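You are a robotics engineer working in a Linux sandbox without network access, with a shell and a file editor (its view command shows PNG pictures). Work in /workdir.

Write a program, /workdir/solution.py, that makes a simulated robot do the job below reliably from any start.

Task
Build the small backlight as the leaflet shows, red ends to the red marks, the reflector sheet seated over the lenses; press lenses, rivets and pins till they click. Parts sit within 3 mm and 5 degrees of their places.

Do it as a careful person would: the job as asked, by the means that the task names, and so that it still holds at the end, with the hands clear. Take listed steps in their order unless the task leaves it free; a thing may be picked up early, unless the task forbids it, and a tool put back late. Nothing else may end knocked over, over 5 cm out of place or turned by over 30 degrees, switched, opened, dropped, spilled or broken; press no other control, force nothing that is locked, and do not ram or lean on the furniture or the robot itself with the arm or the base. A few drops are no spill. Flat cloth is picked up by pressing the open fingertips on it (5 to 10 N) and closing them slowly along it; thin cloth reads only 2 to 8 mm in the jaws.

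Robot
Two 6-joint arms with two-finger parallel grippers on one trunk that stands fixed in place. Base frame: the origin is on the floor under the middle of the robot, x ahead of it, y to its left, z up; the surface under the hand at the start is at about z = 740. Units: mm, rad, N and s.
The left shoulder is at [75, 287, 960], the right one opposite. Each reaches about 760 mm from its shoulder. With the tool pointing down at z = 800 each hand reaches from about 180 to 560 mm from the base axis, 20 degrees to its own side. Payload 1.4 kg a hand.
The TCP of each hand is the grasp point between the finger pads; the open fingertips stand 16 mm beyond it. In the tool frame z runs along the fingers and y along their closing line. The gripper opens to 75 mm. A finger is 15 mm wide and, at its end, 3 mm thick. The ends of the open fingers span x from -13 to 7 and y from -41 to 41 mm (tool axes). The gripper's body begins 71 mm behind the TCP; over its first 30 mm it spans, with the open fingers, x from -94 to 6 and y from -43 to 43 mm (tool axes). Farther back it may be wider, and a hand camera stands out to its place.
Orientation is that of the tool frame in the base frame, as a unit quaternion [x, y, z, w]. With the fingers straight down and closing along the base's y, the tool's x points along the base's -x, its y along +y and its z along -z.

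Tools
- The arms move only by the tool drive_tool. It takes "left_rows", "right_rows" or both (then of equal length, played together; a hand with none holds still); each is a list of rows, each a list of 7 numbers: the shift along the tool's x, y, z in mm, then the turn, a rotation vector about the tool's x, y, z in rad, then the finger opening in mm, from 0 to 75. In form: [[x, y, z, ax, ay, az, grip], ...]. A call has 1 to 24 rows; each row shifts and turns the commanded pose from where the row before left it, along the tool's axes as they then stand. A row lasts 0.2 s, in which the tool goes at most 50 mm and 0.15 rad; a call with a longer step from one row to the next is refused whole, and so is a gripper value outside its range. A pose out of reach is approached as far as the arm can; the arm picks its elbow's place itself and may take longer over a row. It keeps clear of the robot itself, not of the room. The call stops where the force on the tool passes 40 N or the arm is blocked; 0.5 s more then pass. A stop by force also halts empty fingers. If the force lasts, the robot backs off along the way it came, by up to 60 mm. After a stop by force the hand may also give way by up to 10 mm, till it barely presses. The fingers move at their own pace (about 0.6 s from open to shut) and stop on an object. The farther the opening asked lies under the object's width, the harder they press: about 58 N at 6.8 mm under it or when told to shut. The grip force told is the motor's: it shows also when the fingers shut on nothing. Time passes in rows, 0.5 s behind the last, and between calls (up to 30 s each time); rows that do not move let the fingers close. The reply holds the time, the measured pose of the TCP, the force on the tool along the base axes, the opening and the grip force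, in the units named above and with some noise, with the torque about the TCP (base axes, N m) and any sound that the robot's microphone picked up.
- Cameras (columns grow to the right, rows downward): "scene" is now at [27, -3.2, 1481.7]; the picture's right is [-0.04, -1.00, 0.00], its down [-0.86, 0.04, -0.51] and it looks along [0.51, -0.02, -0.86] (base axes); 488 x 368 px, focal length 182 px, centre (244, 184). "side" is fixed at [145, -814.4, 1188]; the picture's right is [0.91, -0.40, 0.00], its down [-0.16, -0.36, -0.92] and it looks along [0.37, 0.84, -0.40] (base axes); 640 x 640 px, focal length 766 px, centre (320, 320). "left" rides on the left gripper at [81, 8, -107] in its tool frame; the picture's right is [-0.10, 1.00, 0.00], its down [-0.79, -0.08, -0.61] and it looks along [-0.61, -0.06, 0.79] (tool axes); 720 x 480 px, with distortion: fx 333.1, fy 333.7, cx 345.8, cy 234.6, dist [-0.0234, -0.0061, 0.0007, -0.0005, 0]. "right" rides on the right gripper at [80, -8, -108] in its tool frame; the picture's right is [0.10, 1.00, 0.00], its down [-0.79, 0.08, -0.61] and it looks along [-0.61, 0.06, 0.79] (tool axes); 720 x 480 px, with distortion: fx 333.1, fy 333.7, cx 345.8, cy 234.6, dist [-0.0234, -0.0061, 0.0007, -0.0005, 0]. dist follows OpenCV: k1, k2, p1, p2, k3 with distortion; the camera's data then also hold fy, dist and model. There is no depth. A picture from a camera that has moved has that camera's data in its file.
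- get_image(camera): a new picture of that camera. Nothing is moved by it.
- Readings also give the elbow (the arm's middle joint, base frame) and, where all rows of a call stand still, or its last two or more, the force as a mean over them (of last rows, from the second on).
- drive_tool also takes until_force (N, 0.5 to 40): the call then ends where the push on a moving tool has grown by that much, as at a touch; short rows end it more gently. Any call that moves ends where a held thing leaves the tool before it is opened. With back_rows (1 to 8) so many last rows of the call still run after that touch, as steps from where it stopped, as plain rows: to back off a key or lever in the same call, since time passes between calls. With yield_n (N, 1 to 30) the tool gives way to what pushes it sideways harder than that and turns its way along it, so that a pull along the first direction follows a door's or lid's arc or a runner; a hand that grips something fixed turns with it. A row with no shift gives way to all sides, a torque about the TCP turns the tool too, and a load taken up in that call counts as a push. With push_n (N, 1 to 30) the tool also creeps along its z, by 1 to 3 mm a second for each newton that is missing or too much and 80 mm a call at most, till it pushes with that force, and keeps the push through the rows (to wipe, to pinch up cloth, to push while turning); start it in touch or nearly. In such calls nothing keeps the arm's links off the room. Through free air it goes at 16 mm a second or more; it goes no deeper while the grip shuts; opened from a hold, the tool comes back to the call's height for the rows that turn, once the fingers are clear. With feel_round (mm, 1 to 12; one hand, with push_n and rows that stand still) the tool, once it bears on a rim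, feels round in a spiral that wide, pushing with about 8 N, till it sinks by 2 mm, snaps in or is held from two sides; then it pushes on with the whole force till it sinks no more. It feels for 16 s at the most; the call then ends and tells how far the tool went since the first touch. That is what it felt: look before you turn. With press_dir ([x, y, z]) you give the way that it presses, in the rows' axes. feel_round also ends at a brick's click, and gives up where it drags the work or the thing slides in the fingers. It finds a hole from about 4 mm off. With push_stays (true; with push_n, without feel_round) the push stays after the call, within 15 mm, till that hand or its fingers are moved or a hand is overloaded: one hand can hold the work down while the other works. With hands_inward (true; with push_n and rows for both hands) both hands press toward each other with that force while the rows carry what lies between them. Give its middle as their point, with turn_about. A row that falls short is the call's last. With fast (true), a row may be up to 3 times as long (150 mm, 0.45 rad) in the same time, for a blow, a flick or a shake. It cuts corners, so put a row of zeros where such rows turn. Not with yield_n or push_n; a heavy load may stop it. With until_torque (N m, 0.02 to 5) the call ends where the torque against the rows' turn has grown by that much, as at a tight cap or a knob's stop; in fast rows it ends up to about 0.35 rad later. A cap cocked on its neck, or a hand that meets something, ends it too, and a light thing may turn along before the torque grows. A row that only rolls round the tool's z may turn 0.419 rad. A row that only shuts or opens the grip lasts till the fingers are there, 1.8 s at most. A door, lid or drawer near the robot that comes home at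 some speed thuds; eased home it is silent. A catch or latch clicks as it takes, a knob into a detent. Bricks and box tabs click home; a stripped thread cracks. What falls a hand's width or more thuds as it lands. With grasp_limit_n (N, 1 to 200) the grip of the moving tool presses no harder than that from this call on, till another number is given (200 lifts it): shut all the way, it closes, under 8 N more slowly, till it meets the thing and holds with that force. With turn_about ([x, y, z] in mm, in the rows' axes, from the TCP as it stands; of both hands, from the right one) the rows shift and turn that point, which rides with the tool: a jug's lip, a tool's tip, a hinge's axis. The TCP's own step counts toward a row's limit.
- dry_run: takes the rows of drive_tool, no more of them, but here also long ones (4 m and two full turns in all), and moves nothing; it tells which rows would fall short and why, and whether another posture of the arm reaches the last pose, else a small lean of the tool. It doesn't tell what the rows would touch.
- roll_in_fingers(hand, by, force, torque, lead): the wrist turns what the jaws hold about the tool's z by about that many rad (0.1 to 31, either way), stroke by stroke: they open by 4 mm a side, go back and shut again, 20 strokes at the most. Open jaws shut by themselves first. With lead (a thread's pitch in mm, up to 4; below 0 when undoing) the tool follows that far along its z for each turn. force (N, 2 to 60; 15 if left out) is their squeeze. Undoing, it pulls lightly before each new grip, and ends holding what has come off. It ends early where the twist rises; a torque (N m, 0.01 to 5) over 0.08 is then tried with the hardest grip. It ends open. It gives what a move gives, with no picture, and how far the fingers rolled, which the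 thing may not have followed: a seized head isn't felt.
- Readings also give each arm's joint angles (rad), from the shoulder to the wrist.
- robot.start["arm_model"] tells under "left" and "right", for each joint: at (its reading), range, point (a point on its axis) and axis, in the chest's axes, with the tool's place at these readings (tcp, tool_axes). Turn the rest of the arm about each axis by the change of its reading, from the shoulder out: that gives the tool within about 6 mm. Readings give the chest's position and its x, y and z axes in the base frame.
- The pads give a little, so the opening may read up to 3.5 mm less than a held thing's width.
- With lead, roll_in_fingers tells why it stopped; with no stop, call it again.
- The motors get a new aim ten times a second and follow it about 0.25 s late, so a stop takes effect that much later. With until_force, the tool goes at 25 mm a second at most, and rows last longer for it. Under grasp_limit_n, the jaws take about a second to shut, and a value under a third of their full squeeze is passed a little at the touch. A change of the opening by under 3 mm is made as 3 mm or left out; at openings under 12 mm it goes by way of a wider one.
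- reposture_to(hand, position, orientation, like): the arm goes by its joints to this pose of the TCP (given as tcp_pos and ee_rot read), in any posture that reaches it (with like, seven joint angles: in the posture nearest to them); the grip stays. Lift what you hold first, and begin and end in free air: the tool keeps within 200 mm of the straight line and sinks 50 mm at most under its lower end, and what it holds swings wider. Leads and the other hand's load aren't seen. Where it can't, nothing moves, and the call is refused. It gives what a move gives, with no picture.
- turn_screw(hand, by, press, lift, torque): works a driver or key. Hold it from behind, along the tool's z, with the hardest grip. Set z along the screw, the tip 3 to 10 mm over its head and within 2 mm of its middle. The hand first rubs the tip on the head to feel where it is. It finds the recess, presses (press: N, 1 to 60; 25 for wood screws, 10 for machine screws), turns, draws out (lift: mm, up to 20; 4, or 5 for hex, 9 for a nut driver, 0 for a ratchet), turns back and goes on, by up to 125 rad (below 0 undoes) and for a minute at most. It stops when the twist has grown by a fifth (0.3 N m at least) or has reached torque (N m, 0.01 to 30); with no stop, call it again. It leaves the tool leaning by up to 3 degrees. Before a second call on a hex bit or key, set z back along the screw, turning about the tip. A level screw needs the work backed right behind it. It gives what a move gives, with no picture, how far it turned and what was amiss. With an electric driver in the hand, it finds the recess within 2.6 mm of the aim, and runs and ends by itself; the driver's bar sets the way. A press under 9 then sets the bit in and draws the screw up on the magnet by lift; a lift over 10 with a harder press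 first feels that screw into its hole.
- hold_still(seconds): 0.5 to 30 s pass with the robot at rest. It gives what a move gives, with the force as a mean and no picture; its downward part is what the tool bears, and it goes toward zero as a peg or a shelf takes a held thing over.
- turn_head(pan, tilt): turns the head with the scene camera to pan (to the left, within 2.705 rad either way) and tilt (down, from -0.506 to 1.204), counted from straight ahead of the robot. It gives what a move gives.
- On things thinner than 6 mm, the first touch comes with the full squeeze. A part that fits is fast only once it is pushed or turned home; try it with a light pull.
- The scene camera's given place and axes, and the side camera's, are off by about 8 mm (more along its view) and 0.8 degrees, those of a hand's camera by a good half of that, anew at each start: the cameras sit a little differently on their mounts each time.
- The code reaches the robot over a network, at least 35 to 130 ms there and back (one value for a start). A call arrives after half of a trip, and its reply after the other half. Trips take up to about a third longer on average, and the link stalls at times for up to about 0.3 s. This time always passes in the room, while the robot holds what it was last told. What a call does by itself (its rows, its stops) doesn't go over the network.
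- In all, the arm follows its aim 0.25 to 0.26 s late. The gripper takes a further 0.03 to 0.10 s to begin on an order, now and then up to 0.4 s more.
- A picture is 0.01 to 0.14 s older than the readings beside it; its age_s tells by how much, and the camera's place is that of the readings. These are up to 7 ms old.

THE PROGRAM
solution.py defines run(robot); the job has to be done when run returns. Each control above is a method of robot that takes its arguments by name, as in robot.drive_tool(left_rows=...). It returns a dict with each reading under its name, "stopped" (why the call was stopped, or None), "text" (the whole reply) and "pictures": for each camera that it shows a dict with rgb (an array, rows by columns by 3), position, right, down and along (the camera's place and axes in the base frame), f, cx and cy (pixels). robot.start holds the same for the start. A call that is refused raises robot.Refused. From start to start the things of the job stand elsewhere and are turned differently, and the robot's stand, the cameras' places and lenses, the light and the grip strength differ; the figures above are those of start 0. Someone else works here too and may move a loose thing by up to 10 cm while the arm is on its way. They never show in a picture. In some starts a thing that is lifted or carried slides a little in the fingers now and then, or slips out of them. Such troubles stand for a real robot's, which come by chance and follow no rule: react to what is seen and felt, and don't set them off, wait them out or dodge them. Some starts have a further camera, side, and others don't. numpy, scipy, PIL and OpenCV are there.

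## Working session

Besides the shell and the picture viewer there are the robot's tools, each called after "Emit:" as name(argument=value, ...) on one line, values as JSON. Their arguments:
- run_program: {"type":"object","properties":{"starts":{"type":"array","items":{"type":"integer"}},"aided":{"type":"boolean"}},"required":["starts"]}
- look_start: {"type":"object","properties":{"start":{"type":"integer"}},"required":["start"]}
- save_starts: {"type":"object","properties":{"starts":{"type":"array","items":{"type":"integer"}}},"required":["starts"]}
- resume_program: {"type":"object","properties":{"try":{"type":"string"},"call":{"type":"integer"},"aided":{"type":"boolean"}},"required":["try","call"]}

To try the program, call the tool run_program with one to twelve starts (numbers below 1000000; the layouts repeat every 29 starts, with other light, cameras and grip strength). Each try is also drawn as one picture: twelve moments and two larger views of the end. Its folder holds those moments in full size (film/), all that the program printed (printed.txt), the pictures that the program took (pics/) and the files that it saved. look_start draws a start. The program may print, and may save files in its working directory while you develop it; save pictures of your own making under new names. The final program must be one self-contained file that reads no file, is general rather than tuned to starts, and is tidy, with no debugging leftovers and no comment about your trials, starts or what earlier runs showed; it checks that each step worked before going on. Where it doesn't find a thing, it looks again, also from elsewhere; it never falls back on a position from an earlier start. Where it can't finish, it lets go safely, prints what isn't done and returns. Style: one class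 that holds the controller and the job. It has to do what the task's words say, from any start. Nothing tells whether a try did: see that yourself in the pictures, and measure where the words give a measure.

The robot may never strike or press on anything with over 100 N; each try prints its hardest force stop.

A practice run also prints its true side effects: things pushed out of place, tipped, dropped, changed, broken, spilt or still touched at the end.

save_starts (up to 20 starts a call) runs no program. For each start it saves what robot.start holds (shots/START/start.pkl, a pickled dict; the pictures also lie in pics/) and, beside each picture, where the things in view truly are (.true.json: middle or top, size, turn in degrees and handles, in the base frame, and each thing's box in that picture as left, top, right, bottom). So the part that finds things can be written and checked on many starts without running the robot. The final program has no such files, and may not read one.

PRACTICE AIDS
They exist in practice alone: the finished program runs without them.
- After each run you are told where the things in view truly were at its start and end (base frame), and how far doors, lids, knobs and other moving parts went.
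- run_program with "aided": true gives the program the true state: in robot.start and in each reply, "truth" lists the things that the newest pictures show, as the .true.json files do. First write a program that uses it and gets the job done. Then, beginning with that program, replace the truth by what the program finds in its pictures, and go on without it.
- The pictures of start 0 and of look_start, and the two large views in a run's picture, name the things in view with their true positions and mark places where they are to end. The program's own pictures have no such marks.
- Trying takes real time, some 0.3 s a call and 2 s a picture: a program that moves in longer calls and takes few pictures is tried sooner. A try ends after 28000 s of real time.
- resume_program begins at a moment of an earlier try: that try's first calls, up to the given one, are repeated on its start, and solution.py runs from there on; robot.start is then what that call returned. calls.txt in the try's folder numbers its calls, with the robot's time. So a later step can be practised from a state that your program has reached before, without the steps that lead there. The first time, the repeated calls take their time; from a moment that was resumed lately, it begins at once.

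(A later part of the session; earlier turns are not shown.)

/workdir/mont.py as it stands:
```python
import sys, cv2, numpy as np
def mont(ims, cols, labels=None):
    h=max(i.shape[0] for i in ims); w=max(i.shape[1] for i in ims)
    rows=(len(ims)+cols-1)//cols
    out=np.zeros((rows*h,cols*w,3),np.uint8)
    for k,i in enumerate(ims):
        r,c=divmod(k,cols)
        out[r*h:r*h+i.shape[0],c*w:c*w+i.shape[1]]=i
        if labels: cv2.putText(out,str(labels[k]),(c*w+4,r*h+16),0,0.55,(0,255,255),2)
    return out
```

View /workdir/tmp/m0.png

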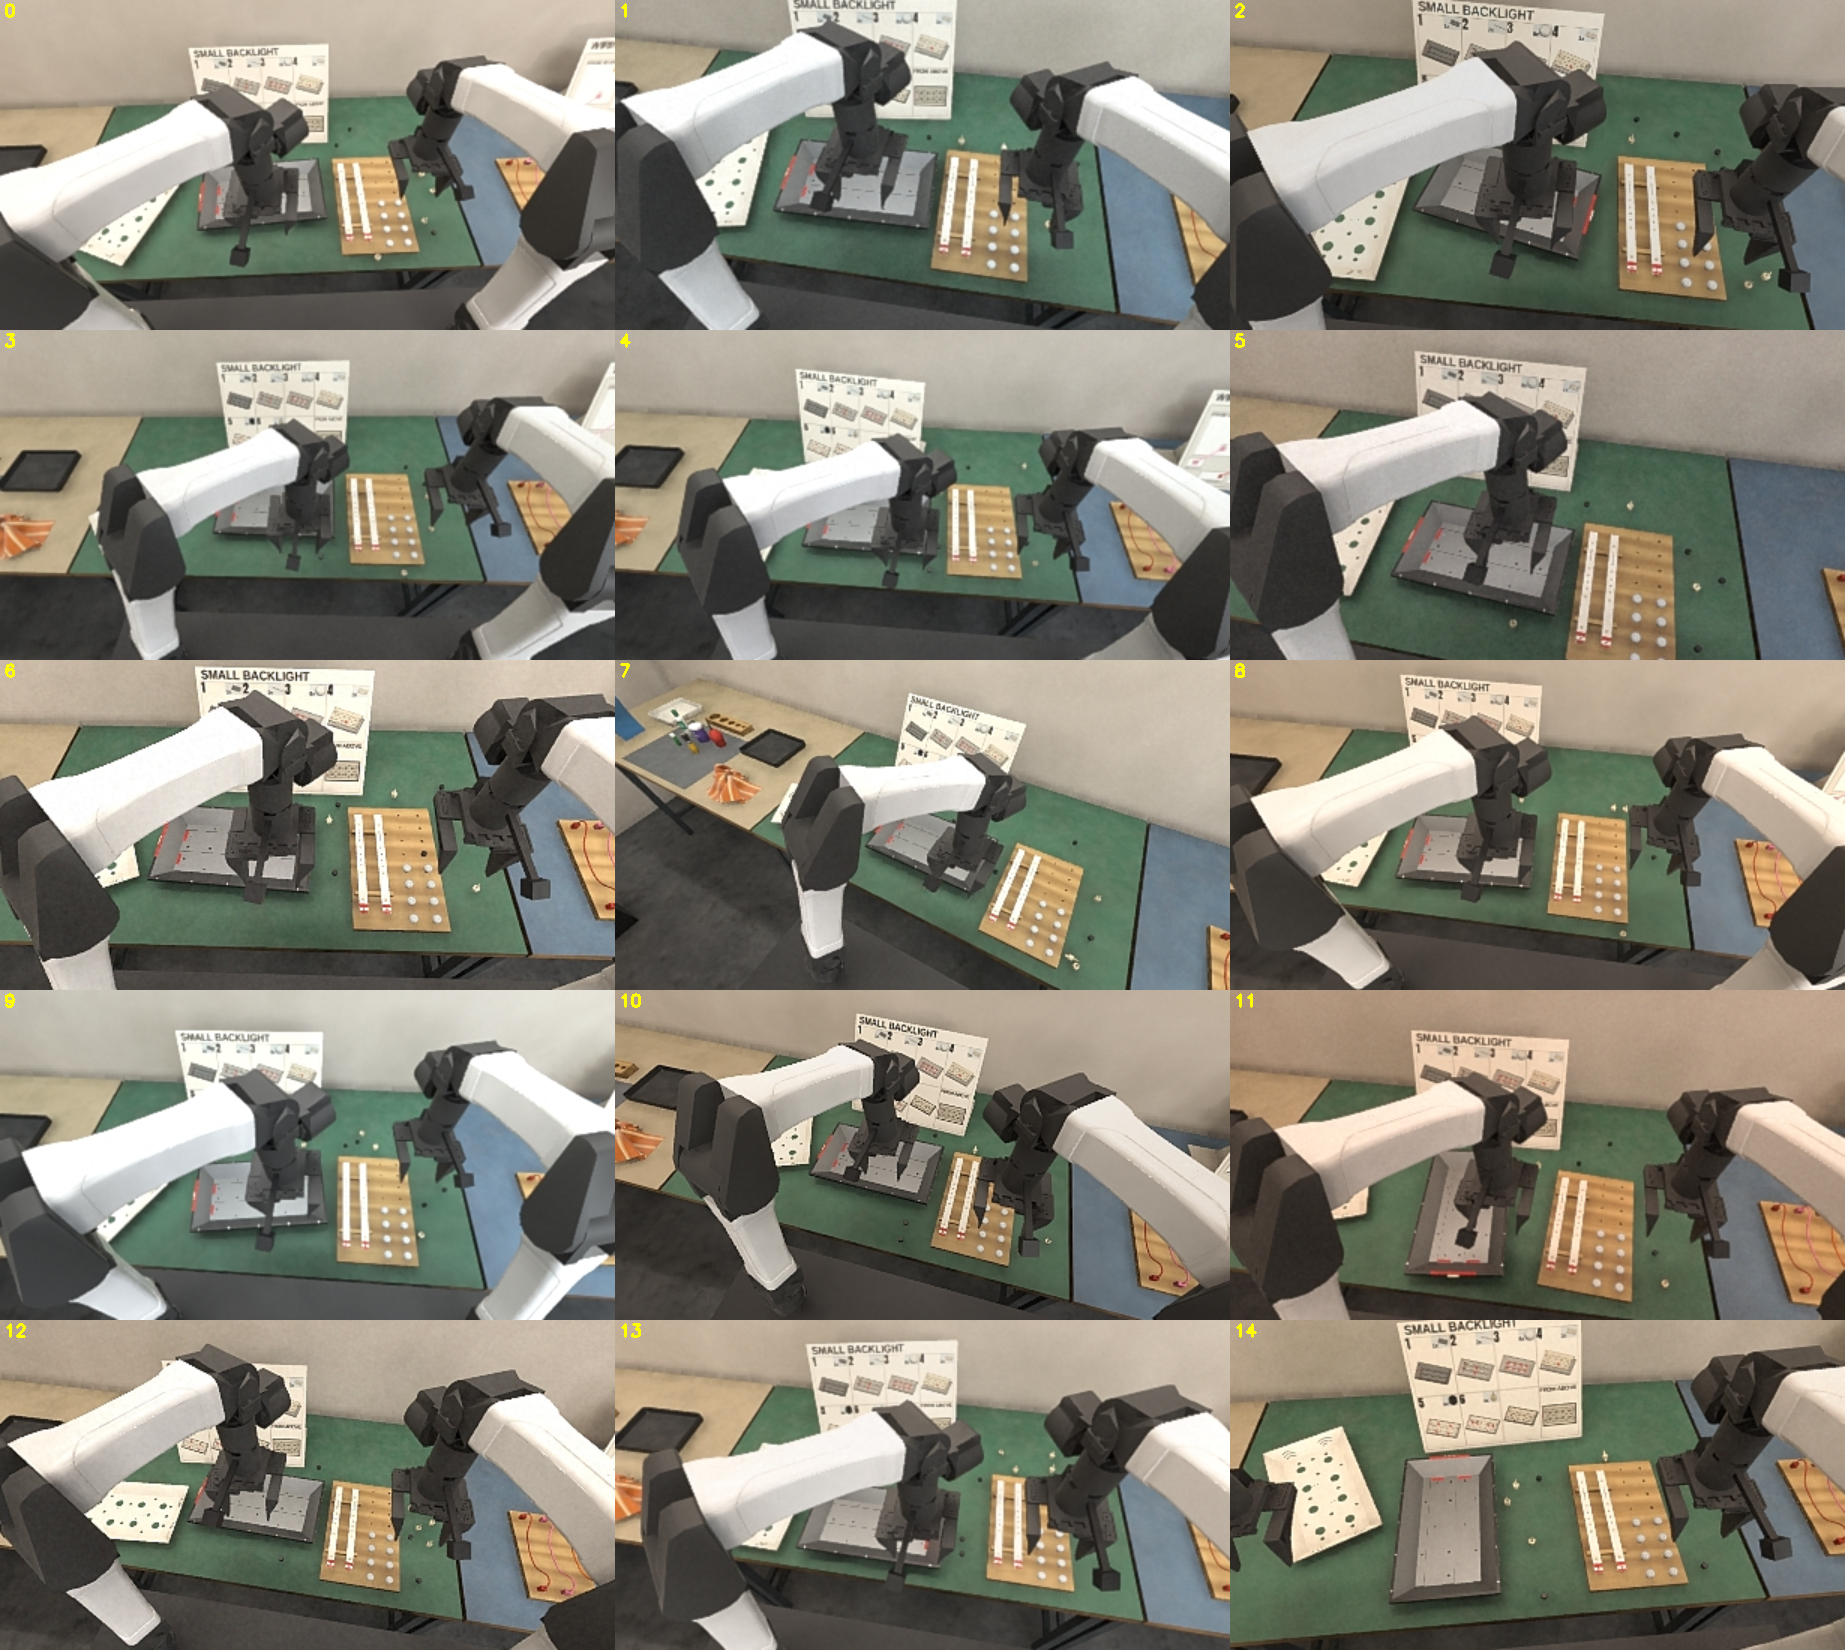

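View /workdir/tmp/m15.png

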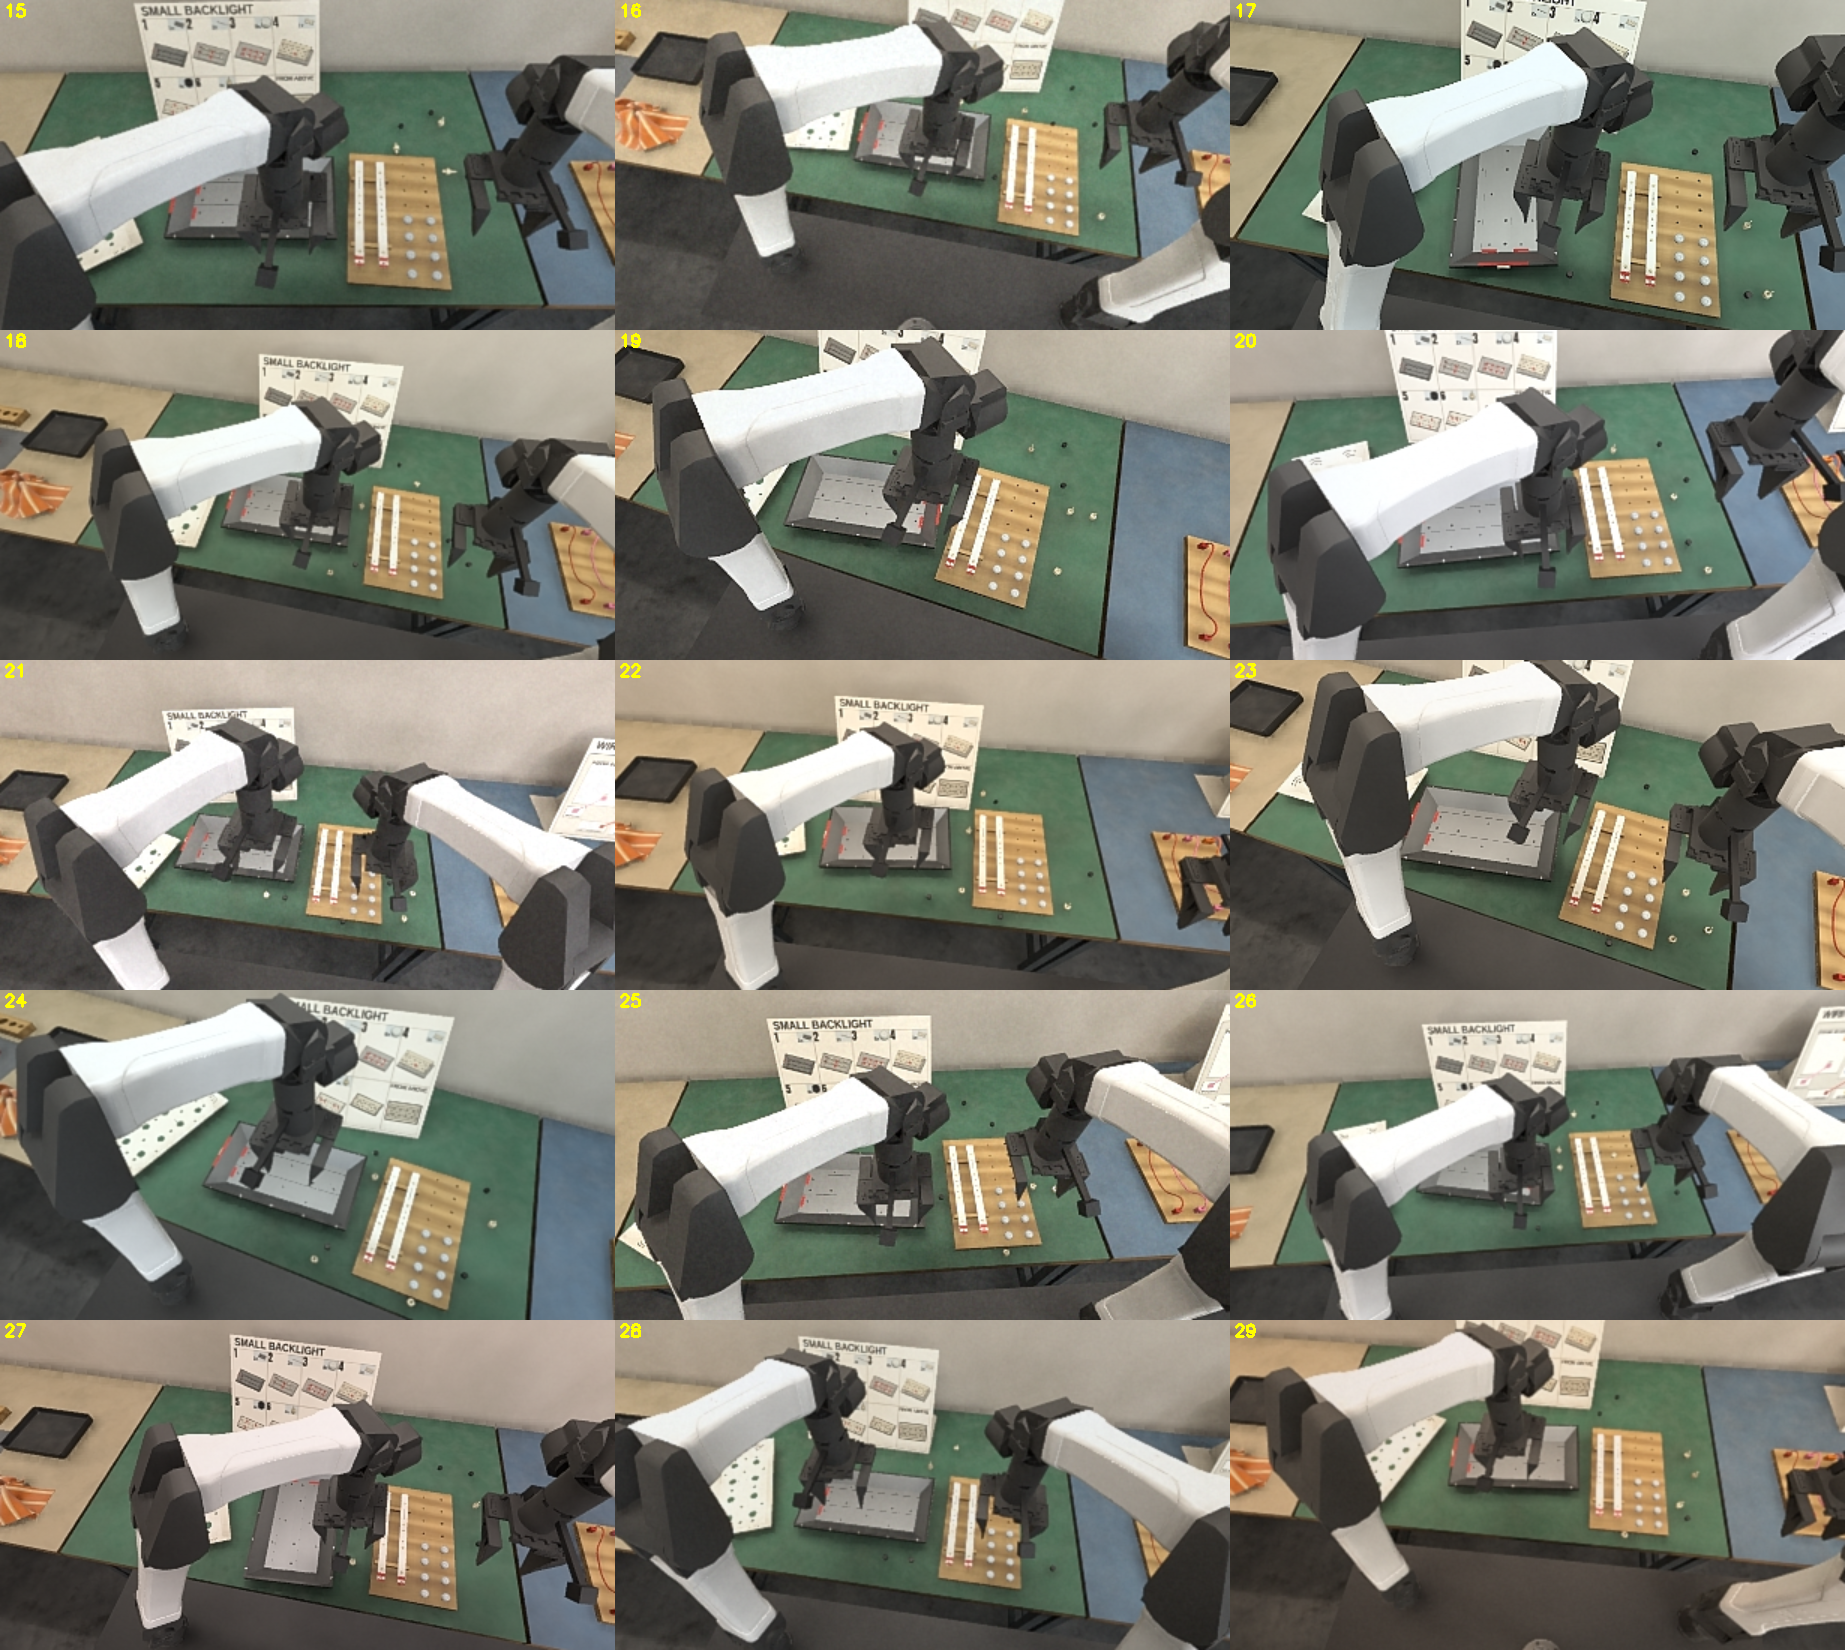

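```bash
cd /workdir; python3 -c "
import pickle, numpy as np
from scipy.spatial.transform import Rotation as R
np.set_printoptions(precision=2,suppress=True,linewidth=200)
for s in list(range(0,32,2))+[58]:
    d=pickle.load(open(f'shots/{s}/start.pkl','rb'))
    P=d['pictures']
    print(s,'scene',P['scene']['rgb'].shape[:2],P['scene']['f'],P['scene']['position'],P['scene'].get('dist'),'side',P['side']['rgb'].shape[:2],P['side']['f'],P['side']['position'])
    for h in ['left','right']:
        p=P[h]; Rt=R.from_quat(d[h+'_ee_rot']).as_matrix()
        print('   ',h,d[h+'_tcp_pos'],p['rgb'].shape[:2],p['f'],p['cx'],p['cy'],p.get('model'),p.get('dist'),Rt.T@(p['position']-d[h+'_tcp_pos']),Rt.T@p['along'])
"
python3 -c "
import cv2
from mont import mont
ims=[cv2.imread(f'shots/{s}/pics/000_{h}.png') for s in (1,2,3,5,7,9) for h in ('right',)]
cv2.imwrite('tmp/m.png',mont(ims,2))"
```

```text
0 scene (368, 488) 182.4 [  27.    -3.2 1481.7] None side (640, 640) 766.3 [ 145.  -814.4 1188. ]
    left [259.7, 84.7, 998.5] (480, 720) 333.1 345.8 234.6 radial [-0.02 -0.01  0.   -0.    0.  ] [  80.62    8.09 -106.84] [-0.61 -0.06  0.79]
    right [342.3, -250.5, 965.0] (480, 720) 333.1 345.8 234.6 radial [-0.02 -0.01  0.   -0.    0.  ] [  79.67   -8.07 -106.95] [-0.61  0.06  0.79]
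2 scene (368, 488) 253.8 [  26.5    6.8 1481.4] None side (640, 640) 839.5 [ -84.3 -791.8 1844.5]
    left [271.4, 34.9, 997.8] (480, 720) 333.1 345.8 234.6 radial [-0.02 -0.01  0.   -0.    0.  ] [  79.5     7.58 -107.72] [-0.61 -0.06  0.79]
    right [291.6, -266.5, 965.1] (480, 720) 333.1 345.8 234.6 radial [-0.02 -0.01  0.   -0.    0.  ] [  80.1    -7.91 -107.19] [-0.61  0.06  0.79]
4 scene (368, 488) 186.6 [  27.9    6.6 1482.7] None side (640, 640) 784.0 [ 588.1  675.2 2239.3]
    left [270.5, 42.3, 964.2] (480, 720) 333.1 345.8 234.6 radial [-0.02 -0.01  0.   -0.    0.  ] [  80.1     8.16 -107.44] [-0.61 -0.06  0.79]
    right [318.1, -233.9, 964.2] (480, 720) 333.1 345.8 234.6 radial [-0.02 -0.01  0.   -0.    0.  ] [  79.72   -7.54 -107.21] [-0.61  0.06  0.79]
6 scene (368, 488) 235.9 [  26.9    1.2 1481.4] None side (640, 640) 663.8 [   3.8 -812.8 1202.8]
    left [269.4, 44.3, 998.8] (480, 720) 333.1 345.8 234.6 radial [-0.02 -0.01  0.   -0.    0.  ] [  79.53    7.72 -107.37] [-0.61 -0.06  0.79]
    right [301.6, -254.1, 1001.5] (480, 720) 333.1 345.8 234.6 radial [-0.02 -0.01  0.   -0.    0.  ] [  79.93   -8.39 -106.9 ] [-0.61  0.06  0.79]
8 scene (368, 488) 194.0 [  24.3    8.6 1479.5] None side (640, 640) 701.8 [  10.3  246.6 2207.9]
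    left [256.2, 96.1, 1008.3] (480, 720) 333.1 345.8 234.6 radial [-0.02 -0.01  0.   -0.    0.  ] [  79.42    7.48 -107.46] [-0.61 -0.06  0.79]
    right [340.0, -200.0, 964.1] (480, 720) 333.1 345.8 234.6 radial [-0.02 -0.01  0.   -0.    0.  ] [  80.03   -8.04 -107.05] [-0.61  0.06  0.79]
10 scene (368, 488) 188.2 [  23.4   18.5 1480.5] None side (640, 640) 777.8 [ 556.7   -3.4 2249.5]
    left [346.7, 188.3, 964.3] (480, 720) 333.1 345.8 234.6 radial [-0.02 -0.01  0.   -0.    0.  ] [  79.73    8.11 -107.17] [-0.61 -0.06  0.79]
    right [262.1, -75.6, 1014.3] (480, 720) 333.1 345.8 234.6 radial [-0.02 -0.01  0.   -0.    0.  ] [  79.72   -7.7  -107.05] [-0.61  0.06  0.79]
12 scene (368, 488) 189.6 [  25.5   11.2 1480.9] None side (640, 640) 594.1 [ 645.8  478.8 1891.3]
    left [298.4, 151.5, 1026.2] (480, 720) 333.1 345.8 234.6 radial [-0.02 -0.01  0.   -0.    0.  ] [  80.11    7.19 -107.35] [-0.61 -0.06  0.79]
    right [293.2, -160.7, 1029.3] (480, 720) 333.1 345.8 234.6 radial [-0.02 -0.01  0.   -0.    0.  ] [  80.19   -7.25 -106.92] [-0.61  0.06  0.79]
14 scene (368, 488) 245.1 [  26.6   -5.7 1481.4] None side (640, 640) 879.2 [    4.  -1224.2  1228. ]
    left [300.1, 390.6, 963.0] (480, 720) 333.1 345.8 234.6 radial [-0.02 -0.01  0.   -0.    0.  ] [  80.13    7.7  -107.28] [-0.61 -0.06  0.79]
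    right [275.7, -282.5, 999.2] (480, 720) 333.1 345.8 234.6 radial [-0.02 -0.01  0.   -0.    0.  ] [  79.53   -7.31 -106.77] [-0.61  0.06  0.79]
16 scene (368, 488) 187.9 [  12.5   12.  1470.4] None side (640, 640) 705.9 [  24.   137.9 2227.2]
    left [271.3, 36.0, 964.2] (480, 720) 333.1 345.8 234.6 radial [-0.02 -0.01  0.   -0.    0.  ] [  79.9     7.38 -107.62] [-0.61 -0.06  0.79]
    right [356.6, -344.5, 964.2] (480, 720) 333.1 345.8 234.6 radial [-0.02 -0.01  0.   -0.    0.  ] [  80.1    -7.43 -107.28] [-0.61  0.06  0.79]
18 scene (368, 488) 185.0 [  23.5   13.4 1479.4] None side (640, 640) 879.2 [  124.8 -1165.1  1327.6]
    left [270.2, 46.1, 985.7] (480, 720) 333.1 345.8 234.6 radial [-0.02 -0.01  0.   -0.    0.  ] [  79.77    8.04 -107.38] [-0.61 -0.06  0.79]
    right [287.4, -271.5, 964.0] (480, 720) 333.1 345.8 234.6 radial [-0.02 -0.01  0.   -0.    0.  ] [  79.59   -8.15 -107.31] [-0.61  0.06  0.79]
20 scene (368, 488) 222.0 [  24.2   -5.4 1479.1] None side (640, 640) 636.1 [-140.9 -736.4 1271.4]
    left [271.2, -26.0, 964.6] (480, 720) 333.1 345.8 234.6 radial [-0.02 -0.01  0.   -0.    0.  ] [  80.25    8.02 -107.09] [-0.61 -0.06  0.79]
    right [322.3, -375.0, 1012.9] (480, 720) 333.1 345.8 234.6 radial [-0.02 -0.01  0.   -0.    0.  ] [  79.3   -8.  -107.1] [-0.61  0.06  0.79]
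22 scene (368, 488) 197.3 [  26.8    8.  1481.9] None side (640, 640) 655.0 [-118.9 -773.8 1093.5]
    left [324.2, 80.5, 964.4] (480, 720) 333.1 345.8 234.6 radial [-0.02 -0.01  0.   -0.    0.  ] [  80.22    8.1  -107.45] [-0.61 -0.06  0.79]
    right [243.8, -480.3, 988.3] (480, 720) 333.1 345.8 234.6 radial [-0.02 -0.01  0.   -0.    0.  ] [  79.49   -8.03 -107.23] [-0.61  0.06  0.79]
24 scene (368, 488) 215.6 [  19.2   25.9 1478.9] None side (640, 640) 734.3 [ 346.6 -857.4 1196.9]
    left [290.6, 165.9, 995.9] (480, 720) 333.1 345.8 234.6 radial [-0.02 -0.01  0.   -0.    0.  ] [  79.72    8.41 -107.13] [-0.61 -0.06  0.79]
    right [284.1, -425.5, 1004.2] (480, 720) 333.1 345.8 234.6 radial [-0.02 -0.01  0.   -0.    0.  ] [  79.58   -8.28 -107.18] [-0.61  0.06  0.79]
26 scene (368, 488) 187.1 [  22.7   -5.2 1477.5] None side (640, 640) 643.8 [ -23.5 -849.7 1090. ]
    left [274.0, 3.3, 965.1] (480, 720) 333.1 345.8 234.6 radial [-0.02 -0.01  0.   -0.    0.  ] [  79.4     7.98 -107.72] [-0.61 -0.06  0.79]
    right [302.1, -295.5, 965.2] (480, 720) 333.1 345.8 234.6 radial [-0.02 -0.01  0.   -0.    0.  ] [  80.     -8.19 -107.12] [-0.61  0.06  0.79]
28 scene (368, 488) 195.9 [  26.6   10.7 1482. ] None side (640, 640) 747.4 [  47.2  554.5 2210.3]
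    left [332.7, 213.9, 989.4] (480, 720) 333.1 345.8 234.6 radial [-0.02 -0.01  0.   -0.    0.  ] [  80.1     7.79 -107.31] [-0.61 -0.06  0.79]
    right [314.3, -113.3, 964.5] (480, 720) 333.1 345.8 234.6 radial [-0.02 -0.01  0.   -0.    0.  ] [  79.72   -7.4  -107.25] [-0.61  0.06  0.79]
30 scene (368, 488) 218.9 [  22.9   16.5 1479.5] None side (640, 640) 879.2 [ -62.3 1268.9 1692.7]
    left [254.8, 97.6, 1014.6] (480, 720) 333.1 345.8 234.6 radial [-0.02 -0.01  0.   -0.    0.  ] [  79.65    8.05 -107.37] [-0.61 -0.06  0.79]
    right [311.0, -123.4, 964.2] (480, 720) 333.1 345.8 234.6 radial [-0.02 -0.01  0.   -0.    0.  ] [  79.79   -8.04 -107.22] [-0.61  0.06  0.79]
58 scene (368, 488) 202.2 [  25.2   -6.2 1480.2] None side (640, 640) 879.2 [  -47.7 -1114.9  1248.4]
    left [264.2, 70.7, 990.7] (480, 720) 333.1 345.8 234.6 radial [-0.02 -0.01  0.   -0.    0.  ] [  80.13    7.34 -107.54] [-0.61 -0.06  0.79]
    right [337.3, -205.9, 965.1] (480, 720) 333.1 345.8 234.6 radial [-0.02 -0.01  0.   -0.    0.  ] [  79.59   -7.41 -107.35] [-0.61  0.06  0.79]
```

View /workdir/tmp/m.png

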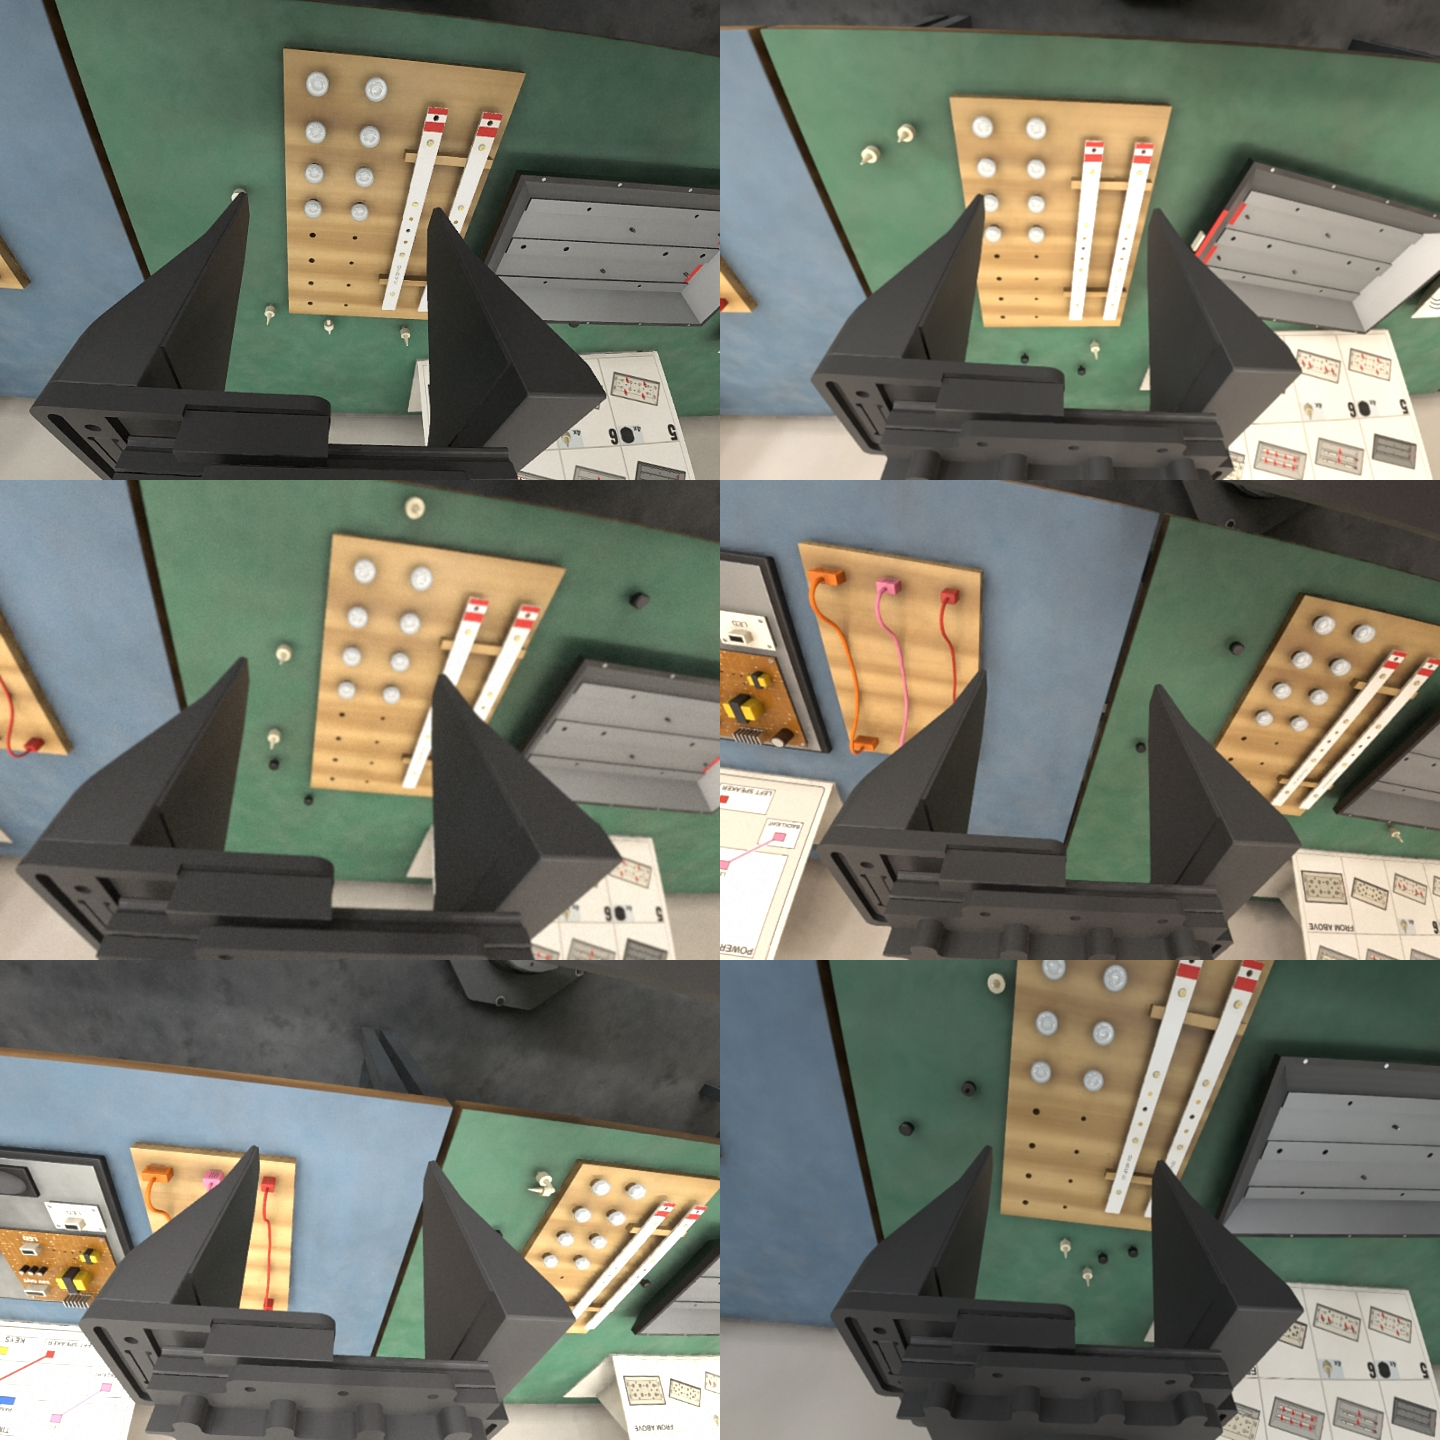

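```bash
cd /workdir; cat > solution.py <<'E'
import numpy as np, pickle, os, time
from scipy.spatial.transform import Rotation as Rot
DOWN=np.array([[-1.,0,0],[0,1,0],[0,0,-1]])
def Rz(a): return Rot.from_euler('z',a,degrees=True).as_matrix()
def Ry(a): return Rot.from_euler('y',a,degrees=True).as_matrix()
class X:
    def __init__(s,robot):
        s.r=robot; s.last=robot.start; s.log=[('start',None,robot.start)]
        s.grip={'left':75,'right':75}
    def call(s,name,**k):
        t=time.time()
        o=getattr(s.r,name)(**k); s.log.append((name,k,o))
        if 'left_tcp_pos' in o: s.last=o
        print('##',len(s.log)-1,name,round(time.time()-t,2),list(o.get('pictures',{})),o.get('stopped'))
        return o
    def pose(s,h):
        return np.array(s.last[h+'_tcp_pos']),Rot.from_quat(s.last[h+'_ee_rot']).as_matrix()
    def go(s,h,p,R):
        p0,R0=s.pose(h); p=np.array(p,float)
        rv=Rot.from_matrix(R0.T@R).as_rotvec()
        n=int(max(np.linalg.norm(p-p0)/35,np.linalg.norm(rv)/0.14))+1
        rows=[];Rc=R0
        for i in range(n):
            rows.append([*(Rc.T@(p-p0)/n),*(rv/n),s.grip[h]]); Rc=Rc@Rot.from_rotvec(rv/n).as_matrix()
        rows=[[float(v) for v in r] for r in rows]
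        o=s.call('drive_tool',**{h+'_rows':rows})
        p1,R1=s.pose(h)
        print('  err',(p1-p).round(1),np.degrees(Rot.from_matrix(R1@R.T).as_rotvec()).round(2),o[h+'_wrist_force'],o[h+'_joint angles'])
        return o
def run(robot):
    print(os.getcwd(), [a for a in dir(robot) if not a.startswith('_')])
    x=X(robot)
    try:
        o=x.go('left',[300,300,950],DOWN); print(o['text']); print(list(o))
        o=x.call('get_image',camera='left'); print(o['text']); print(list(o))
        for i in range(3):
            o=x.call('drive_tool',left_rows=[[0,0,0,0,0,0,75]]); print(x.pose('left')[0])
        for i in range(8):
            o=x.call('drive_tool',left_rows=[[0,1,0,0,0,0,75]]); print(x.pose('left')[0],o['left_joint angles'],o['left_wrist_force'])
        for i in range(8):
            o=x.call('drive_tool',left_rows=[[0,-1,0,0,0,0,75]]); print(x.pose('left')[0],o['left_joint angles'],o['left_wrist_force'])
        o=x.call('dry_run',left_rows=[[-500,0,100,0,0,0,75]]); print(o)
        x.go('left',[470,500,950],DOWN); x.call('get_image',camera='left')
        x.go('left',[400,520,850],DOWN); x.call('get_image',camera='left')
        x.go('left',[560,500,850],DOWN); x.call('get_image',camera='left')
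        x.call('get_image',camera='scene')
        x.go('left',[500,126,930],DOWN); x.call('get_image',camera='left')
        x.go('left',[500,200,830],DOWN); x.call('get_image',camera='left')
        x.go('left',[500,50,830],DOWN); x.call('get_image',camera='left')
        x.go('left',[560,150,930],Ry(-20)@DOWN); x.call('get_image',camera='left')
        for y in (260,150,40):
            x.go('left',[680,y,960],Ry(-30)@DOWN); x.call('get_image',camera='left')
            x.go('left',[640,y,880],Ry(-25)@DOWN); x.call('get_image',camera='left')
        x.go('left',[400,350,950],DOWN)
        for p in ([360,-150,820],[450,-150,820],[560,-150,820],[360,-255,810],[350,-360,800],[450,-360,800]):
            x.go('right',p,DOWN); x.call('get_image',camera='right')
    finally:
        pickle.dump(x.log,open('log.pkl','wb'))
E
```

```text
(no output)
```

Emit:
run_program(starts=[0], aided=true)

```text
start 0: the program ran to its end; ended at 49 s after 62 calls; force stops 0; side effects: none; picture: runs/003_start0/film.png
truly, at the start (base frame, mm): small backlight pan middle [487.0, 126.0, 759.0], turned -87.0 degrees; short backlight strip middle [455.0, -123.0, 765.0], turned 0.0 degrees; short backlight strip middle [455.0, -173.0, 765.0], turned 0.0 degrees; small reflector sheet middle [473.0, 517.0, 753.0], turned 159.0 degrees; clip-on lens middle [310.0, -230.0, 765.0], turned -90.0 degrees; clip-on lens middle [352.0, -230.0, 765.0], turned -90.0 degrees; clip-on lens middle [394.0, -230.0, 765.0], turned -90.0 degrees; clip-on lens middle [436.0, -230.0, 765.0], turned -90.0 degrees; clip-on lens middle [310.0, -280.0, 765.0], turned -90.0 degrees; clip-on lens middle [352.0, -280.0, 765.0], turned -90.0 degrees; clip-on lens middle [394.0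, -280.0, 765.0], turned -90.0 degrees; clip-on lens middle [436.0, -280.0, 765.0], turned -90.0 degrees; push rivet middle [641.0, 73.0, 749.0], turned -132.0 degrees; push rivet middle [682.0, -120.0, 749.0], turned 154.0 degrees; push rivet middle [341.0, -365.0, 749.0], turned 163.0 degrees; push rivet middle [756.0, -175.0, 749.0], turned -159.0 degrees
truly, at the end (base frame, mm): small backlight pan middle [487.0, 126.0, 759.0], turned -87.0 degrees; short backlight strip middle [455.0, -123.0, 765.0], turned 0.0 degrees; short backlight strip middle [455.0, -173.0, 765.0], turned 0.0 degrees; small reflector sheet middle [473.0, 517.0, 753.0], turned 159.0 degrees; clip-on lens middle [310.0, -230.0, 765.0], turned -90.0 degrees; clip-on lens middle [352.0, -230.0, 765.0], turned -90.0 degrees; clip-on lens middle [394.0, -230.0, 765.0], turned -90.0 degrees; clip-on lens middle [436.0, -230.0, 765.0], turned -90.0 degrees; clip-on lens middle [310.0, -280.0, 765.0], turned -90.0 degrees; clip-on lens middle [352.0, -280.0, 765.0], turned -90.0 degrees; clip-on lens middle [394.0, -280.0, 765.0], turned -90.0 degrees; clip-on lens middle [436.0, -280.0, 765.0], turned -90.0 degrees; push rivet middle [641.0, 73.0, 749.0], turned -132.0 degrees; push rivet middle [682.0, -120.0, 749.0], turned 154.0 degrees; push rivet middle [341.0, -365.0, 749.0], turned 163.0 degrees; push rivet middle [756.0, -175.0, 749.0], turned -159.0 degrees
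, 0.9] [0.4, 1.337, 0.0, 0.269, 1.52, 1.569, 0.398]
## 35 get_image 1.45 ['left'] None
## 36 drive_tool 1.15 [] None
  err [-1.7 -0.2 -6. ] [0.19 0.66 0.27] [-4.3, 1.1, -2.0] [0.302, 0.974, 0.0, 0.606, 1.237, 1.674, 0.288]
## 37 get_image 1.27 ['left'] None
## 38 drive_tool 0.72 [] None
  err [-103.8  -84.5  -31.7] [0.55 9.96 0.15] [3.0, -0.9, -0.8] [0.248, 1.117, 0.0, 0.314, 1.372, 1.665, 0.23]
## 39 get_image 1.05 ['left'] None
## 40 drive_tool 1.01 [] None
  err [-33.3 -49.3  32.5] [0.04 1.57 0.36] [3.0, -0.5, 0.2] [0.171, 1.164, 0.0, 0.297, 1.278, 1.642, 0.161]
## 41 get_image 1.14 ['left'] None
## 42 drive_tool 0.66 [] None
  err [-69.7  59.2 -44.6] [-0.06  5.51  0.22] [-3.7, 0.4, 0.3] [0.173, 1.161, 0.0, 0.298, 1.262, 1.642, 0.162]
## 43 get_image 1.26 ['left'] None
## 44 drive_tool 0.63 [] None
  err [-25.5  52.5  35.2] [-0.34 -0.54 -0.07] [-2.2, -0.2, 1.3] [0.182, 1.176, 0.0, 0.272, 1.251, 1.642, 0.168]
## 45 get_image 1.33 ['left'] None
## 46 drive_tool 0.72 [] None
  err [-66.2 159.4 -45.1] [-0.19  4.35 -0.17] [-2.2, 0.9, 1.5] [0.188, 1.185, 0.0, 0.255, 1.262, 1.648, 0.169]
## 47 get_image 1.06 ['left'] None
## 48 drive_tool 0.65 [] None
  err [-29.2 154.2  26.9] [-0.17  0.63 -0.27] [-0.3, -0.2, 1.0] [0.199, 1.201, 0.0, 0.251, 1.271, 1.648, 0.178]
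## 49 get_image 1.14 ['left'] None
## 50 drive_tool 1.6 [] None
  err [-2.2 -1.7  0.3] [ 0.11 -0.46  0.46] [3.8, 0.3, 1.5] [-0.126, 0.431, 0.0, 1.414, 1.286, 1.571, -0.119]
## 51 drive_tool 1.51 [] None
  err [-0.5  0.1  0.5] [ 0.46 -0.11  0.11] [-3.9, -1.7, 0.2] [0.41, 0.538, 0.0, 1.796, 0.805, 1.566, 0.408]
## 52 get_image 1.57 ['right'] None
## 53 drive_tool 0.94 [] None
  err [ 2.2 -1.2 -1.7] [-0.34  0.11 -0.23] [-5.3, -2.3, 0.7] [0.33, 0.86, 0.0, 1.248, 1.037, 1.576, 0.333]
## 54 get_image 1.28 ['right'] None
## 55 drive_tool 0.95 [] None
  err [-16.6   6.5  -0.7] [ 1.6  -5.5  -0.34] [-1.9, 0.1, 0.0] [0.288, 1.353, 0.0, 0.279, 1.41, 1.573, 0.293]
## 56 get_image 1.28 ['right'] None
## 57 drive_tool 1.98 [] None
  err [-21.4  -6.9  21.7] [-1.6   5.39  0.23] [2.5, 1.5, -1.5] [0.126, 0.443, 0.0, 1.918, 0.878, 1.587, 0.122]
## 58 get_image 1.36 ['right'] None
## 59 drive_tool 1.05 [] None
  err [-2.3  0.2 -0.4] [-0.34  0.34  0.23] [-2.5, 1.7, 1.0] [-0.175, 0.469, 0.0, 2.007, 0.67, 1.578, -0.178]
## 60 get_image 1.53 ['right'] None
## 61 drive_tool 1.0 [] None
  err [ 0.5 -0.8  1.3] [-0.11 -0.34 -0.23] [-6.7, 1.4, 0.2] [-0.14, 0.789, 0.0, 1.447, 0.899, 1.571, -0.136]
## 62 get_image 1.35 ['right'] None
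```

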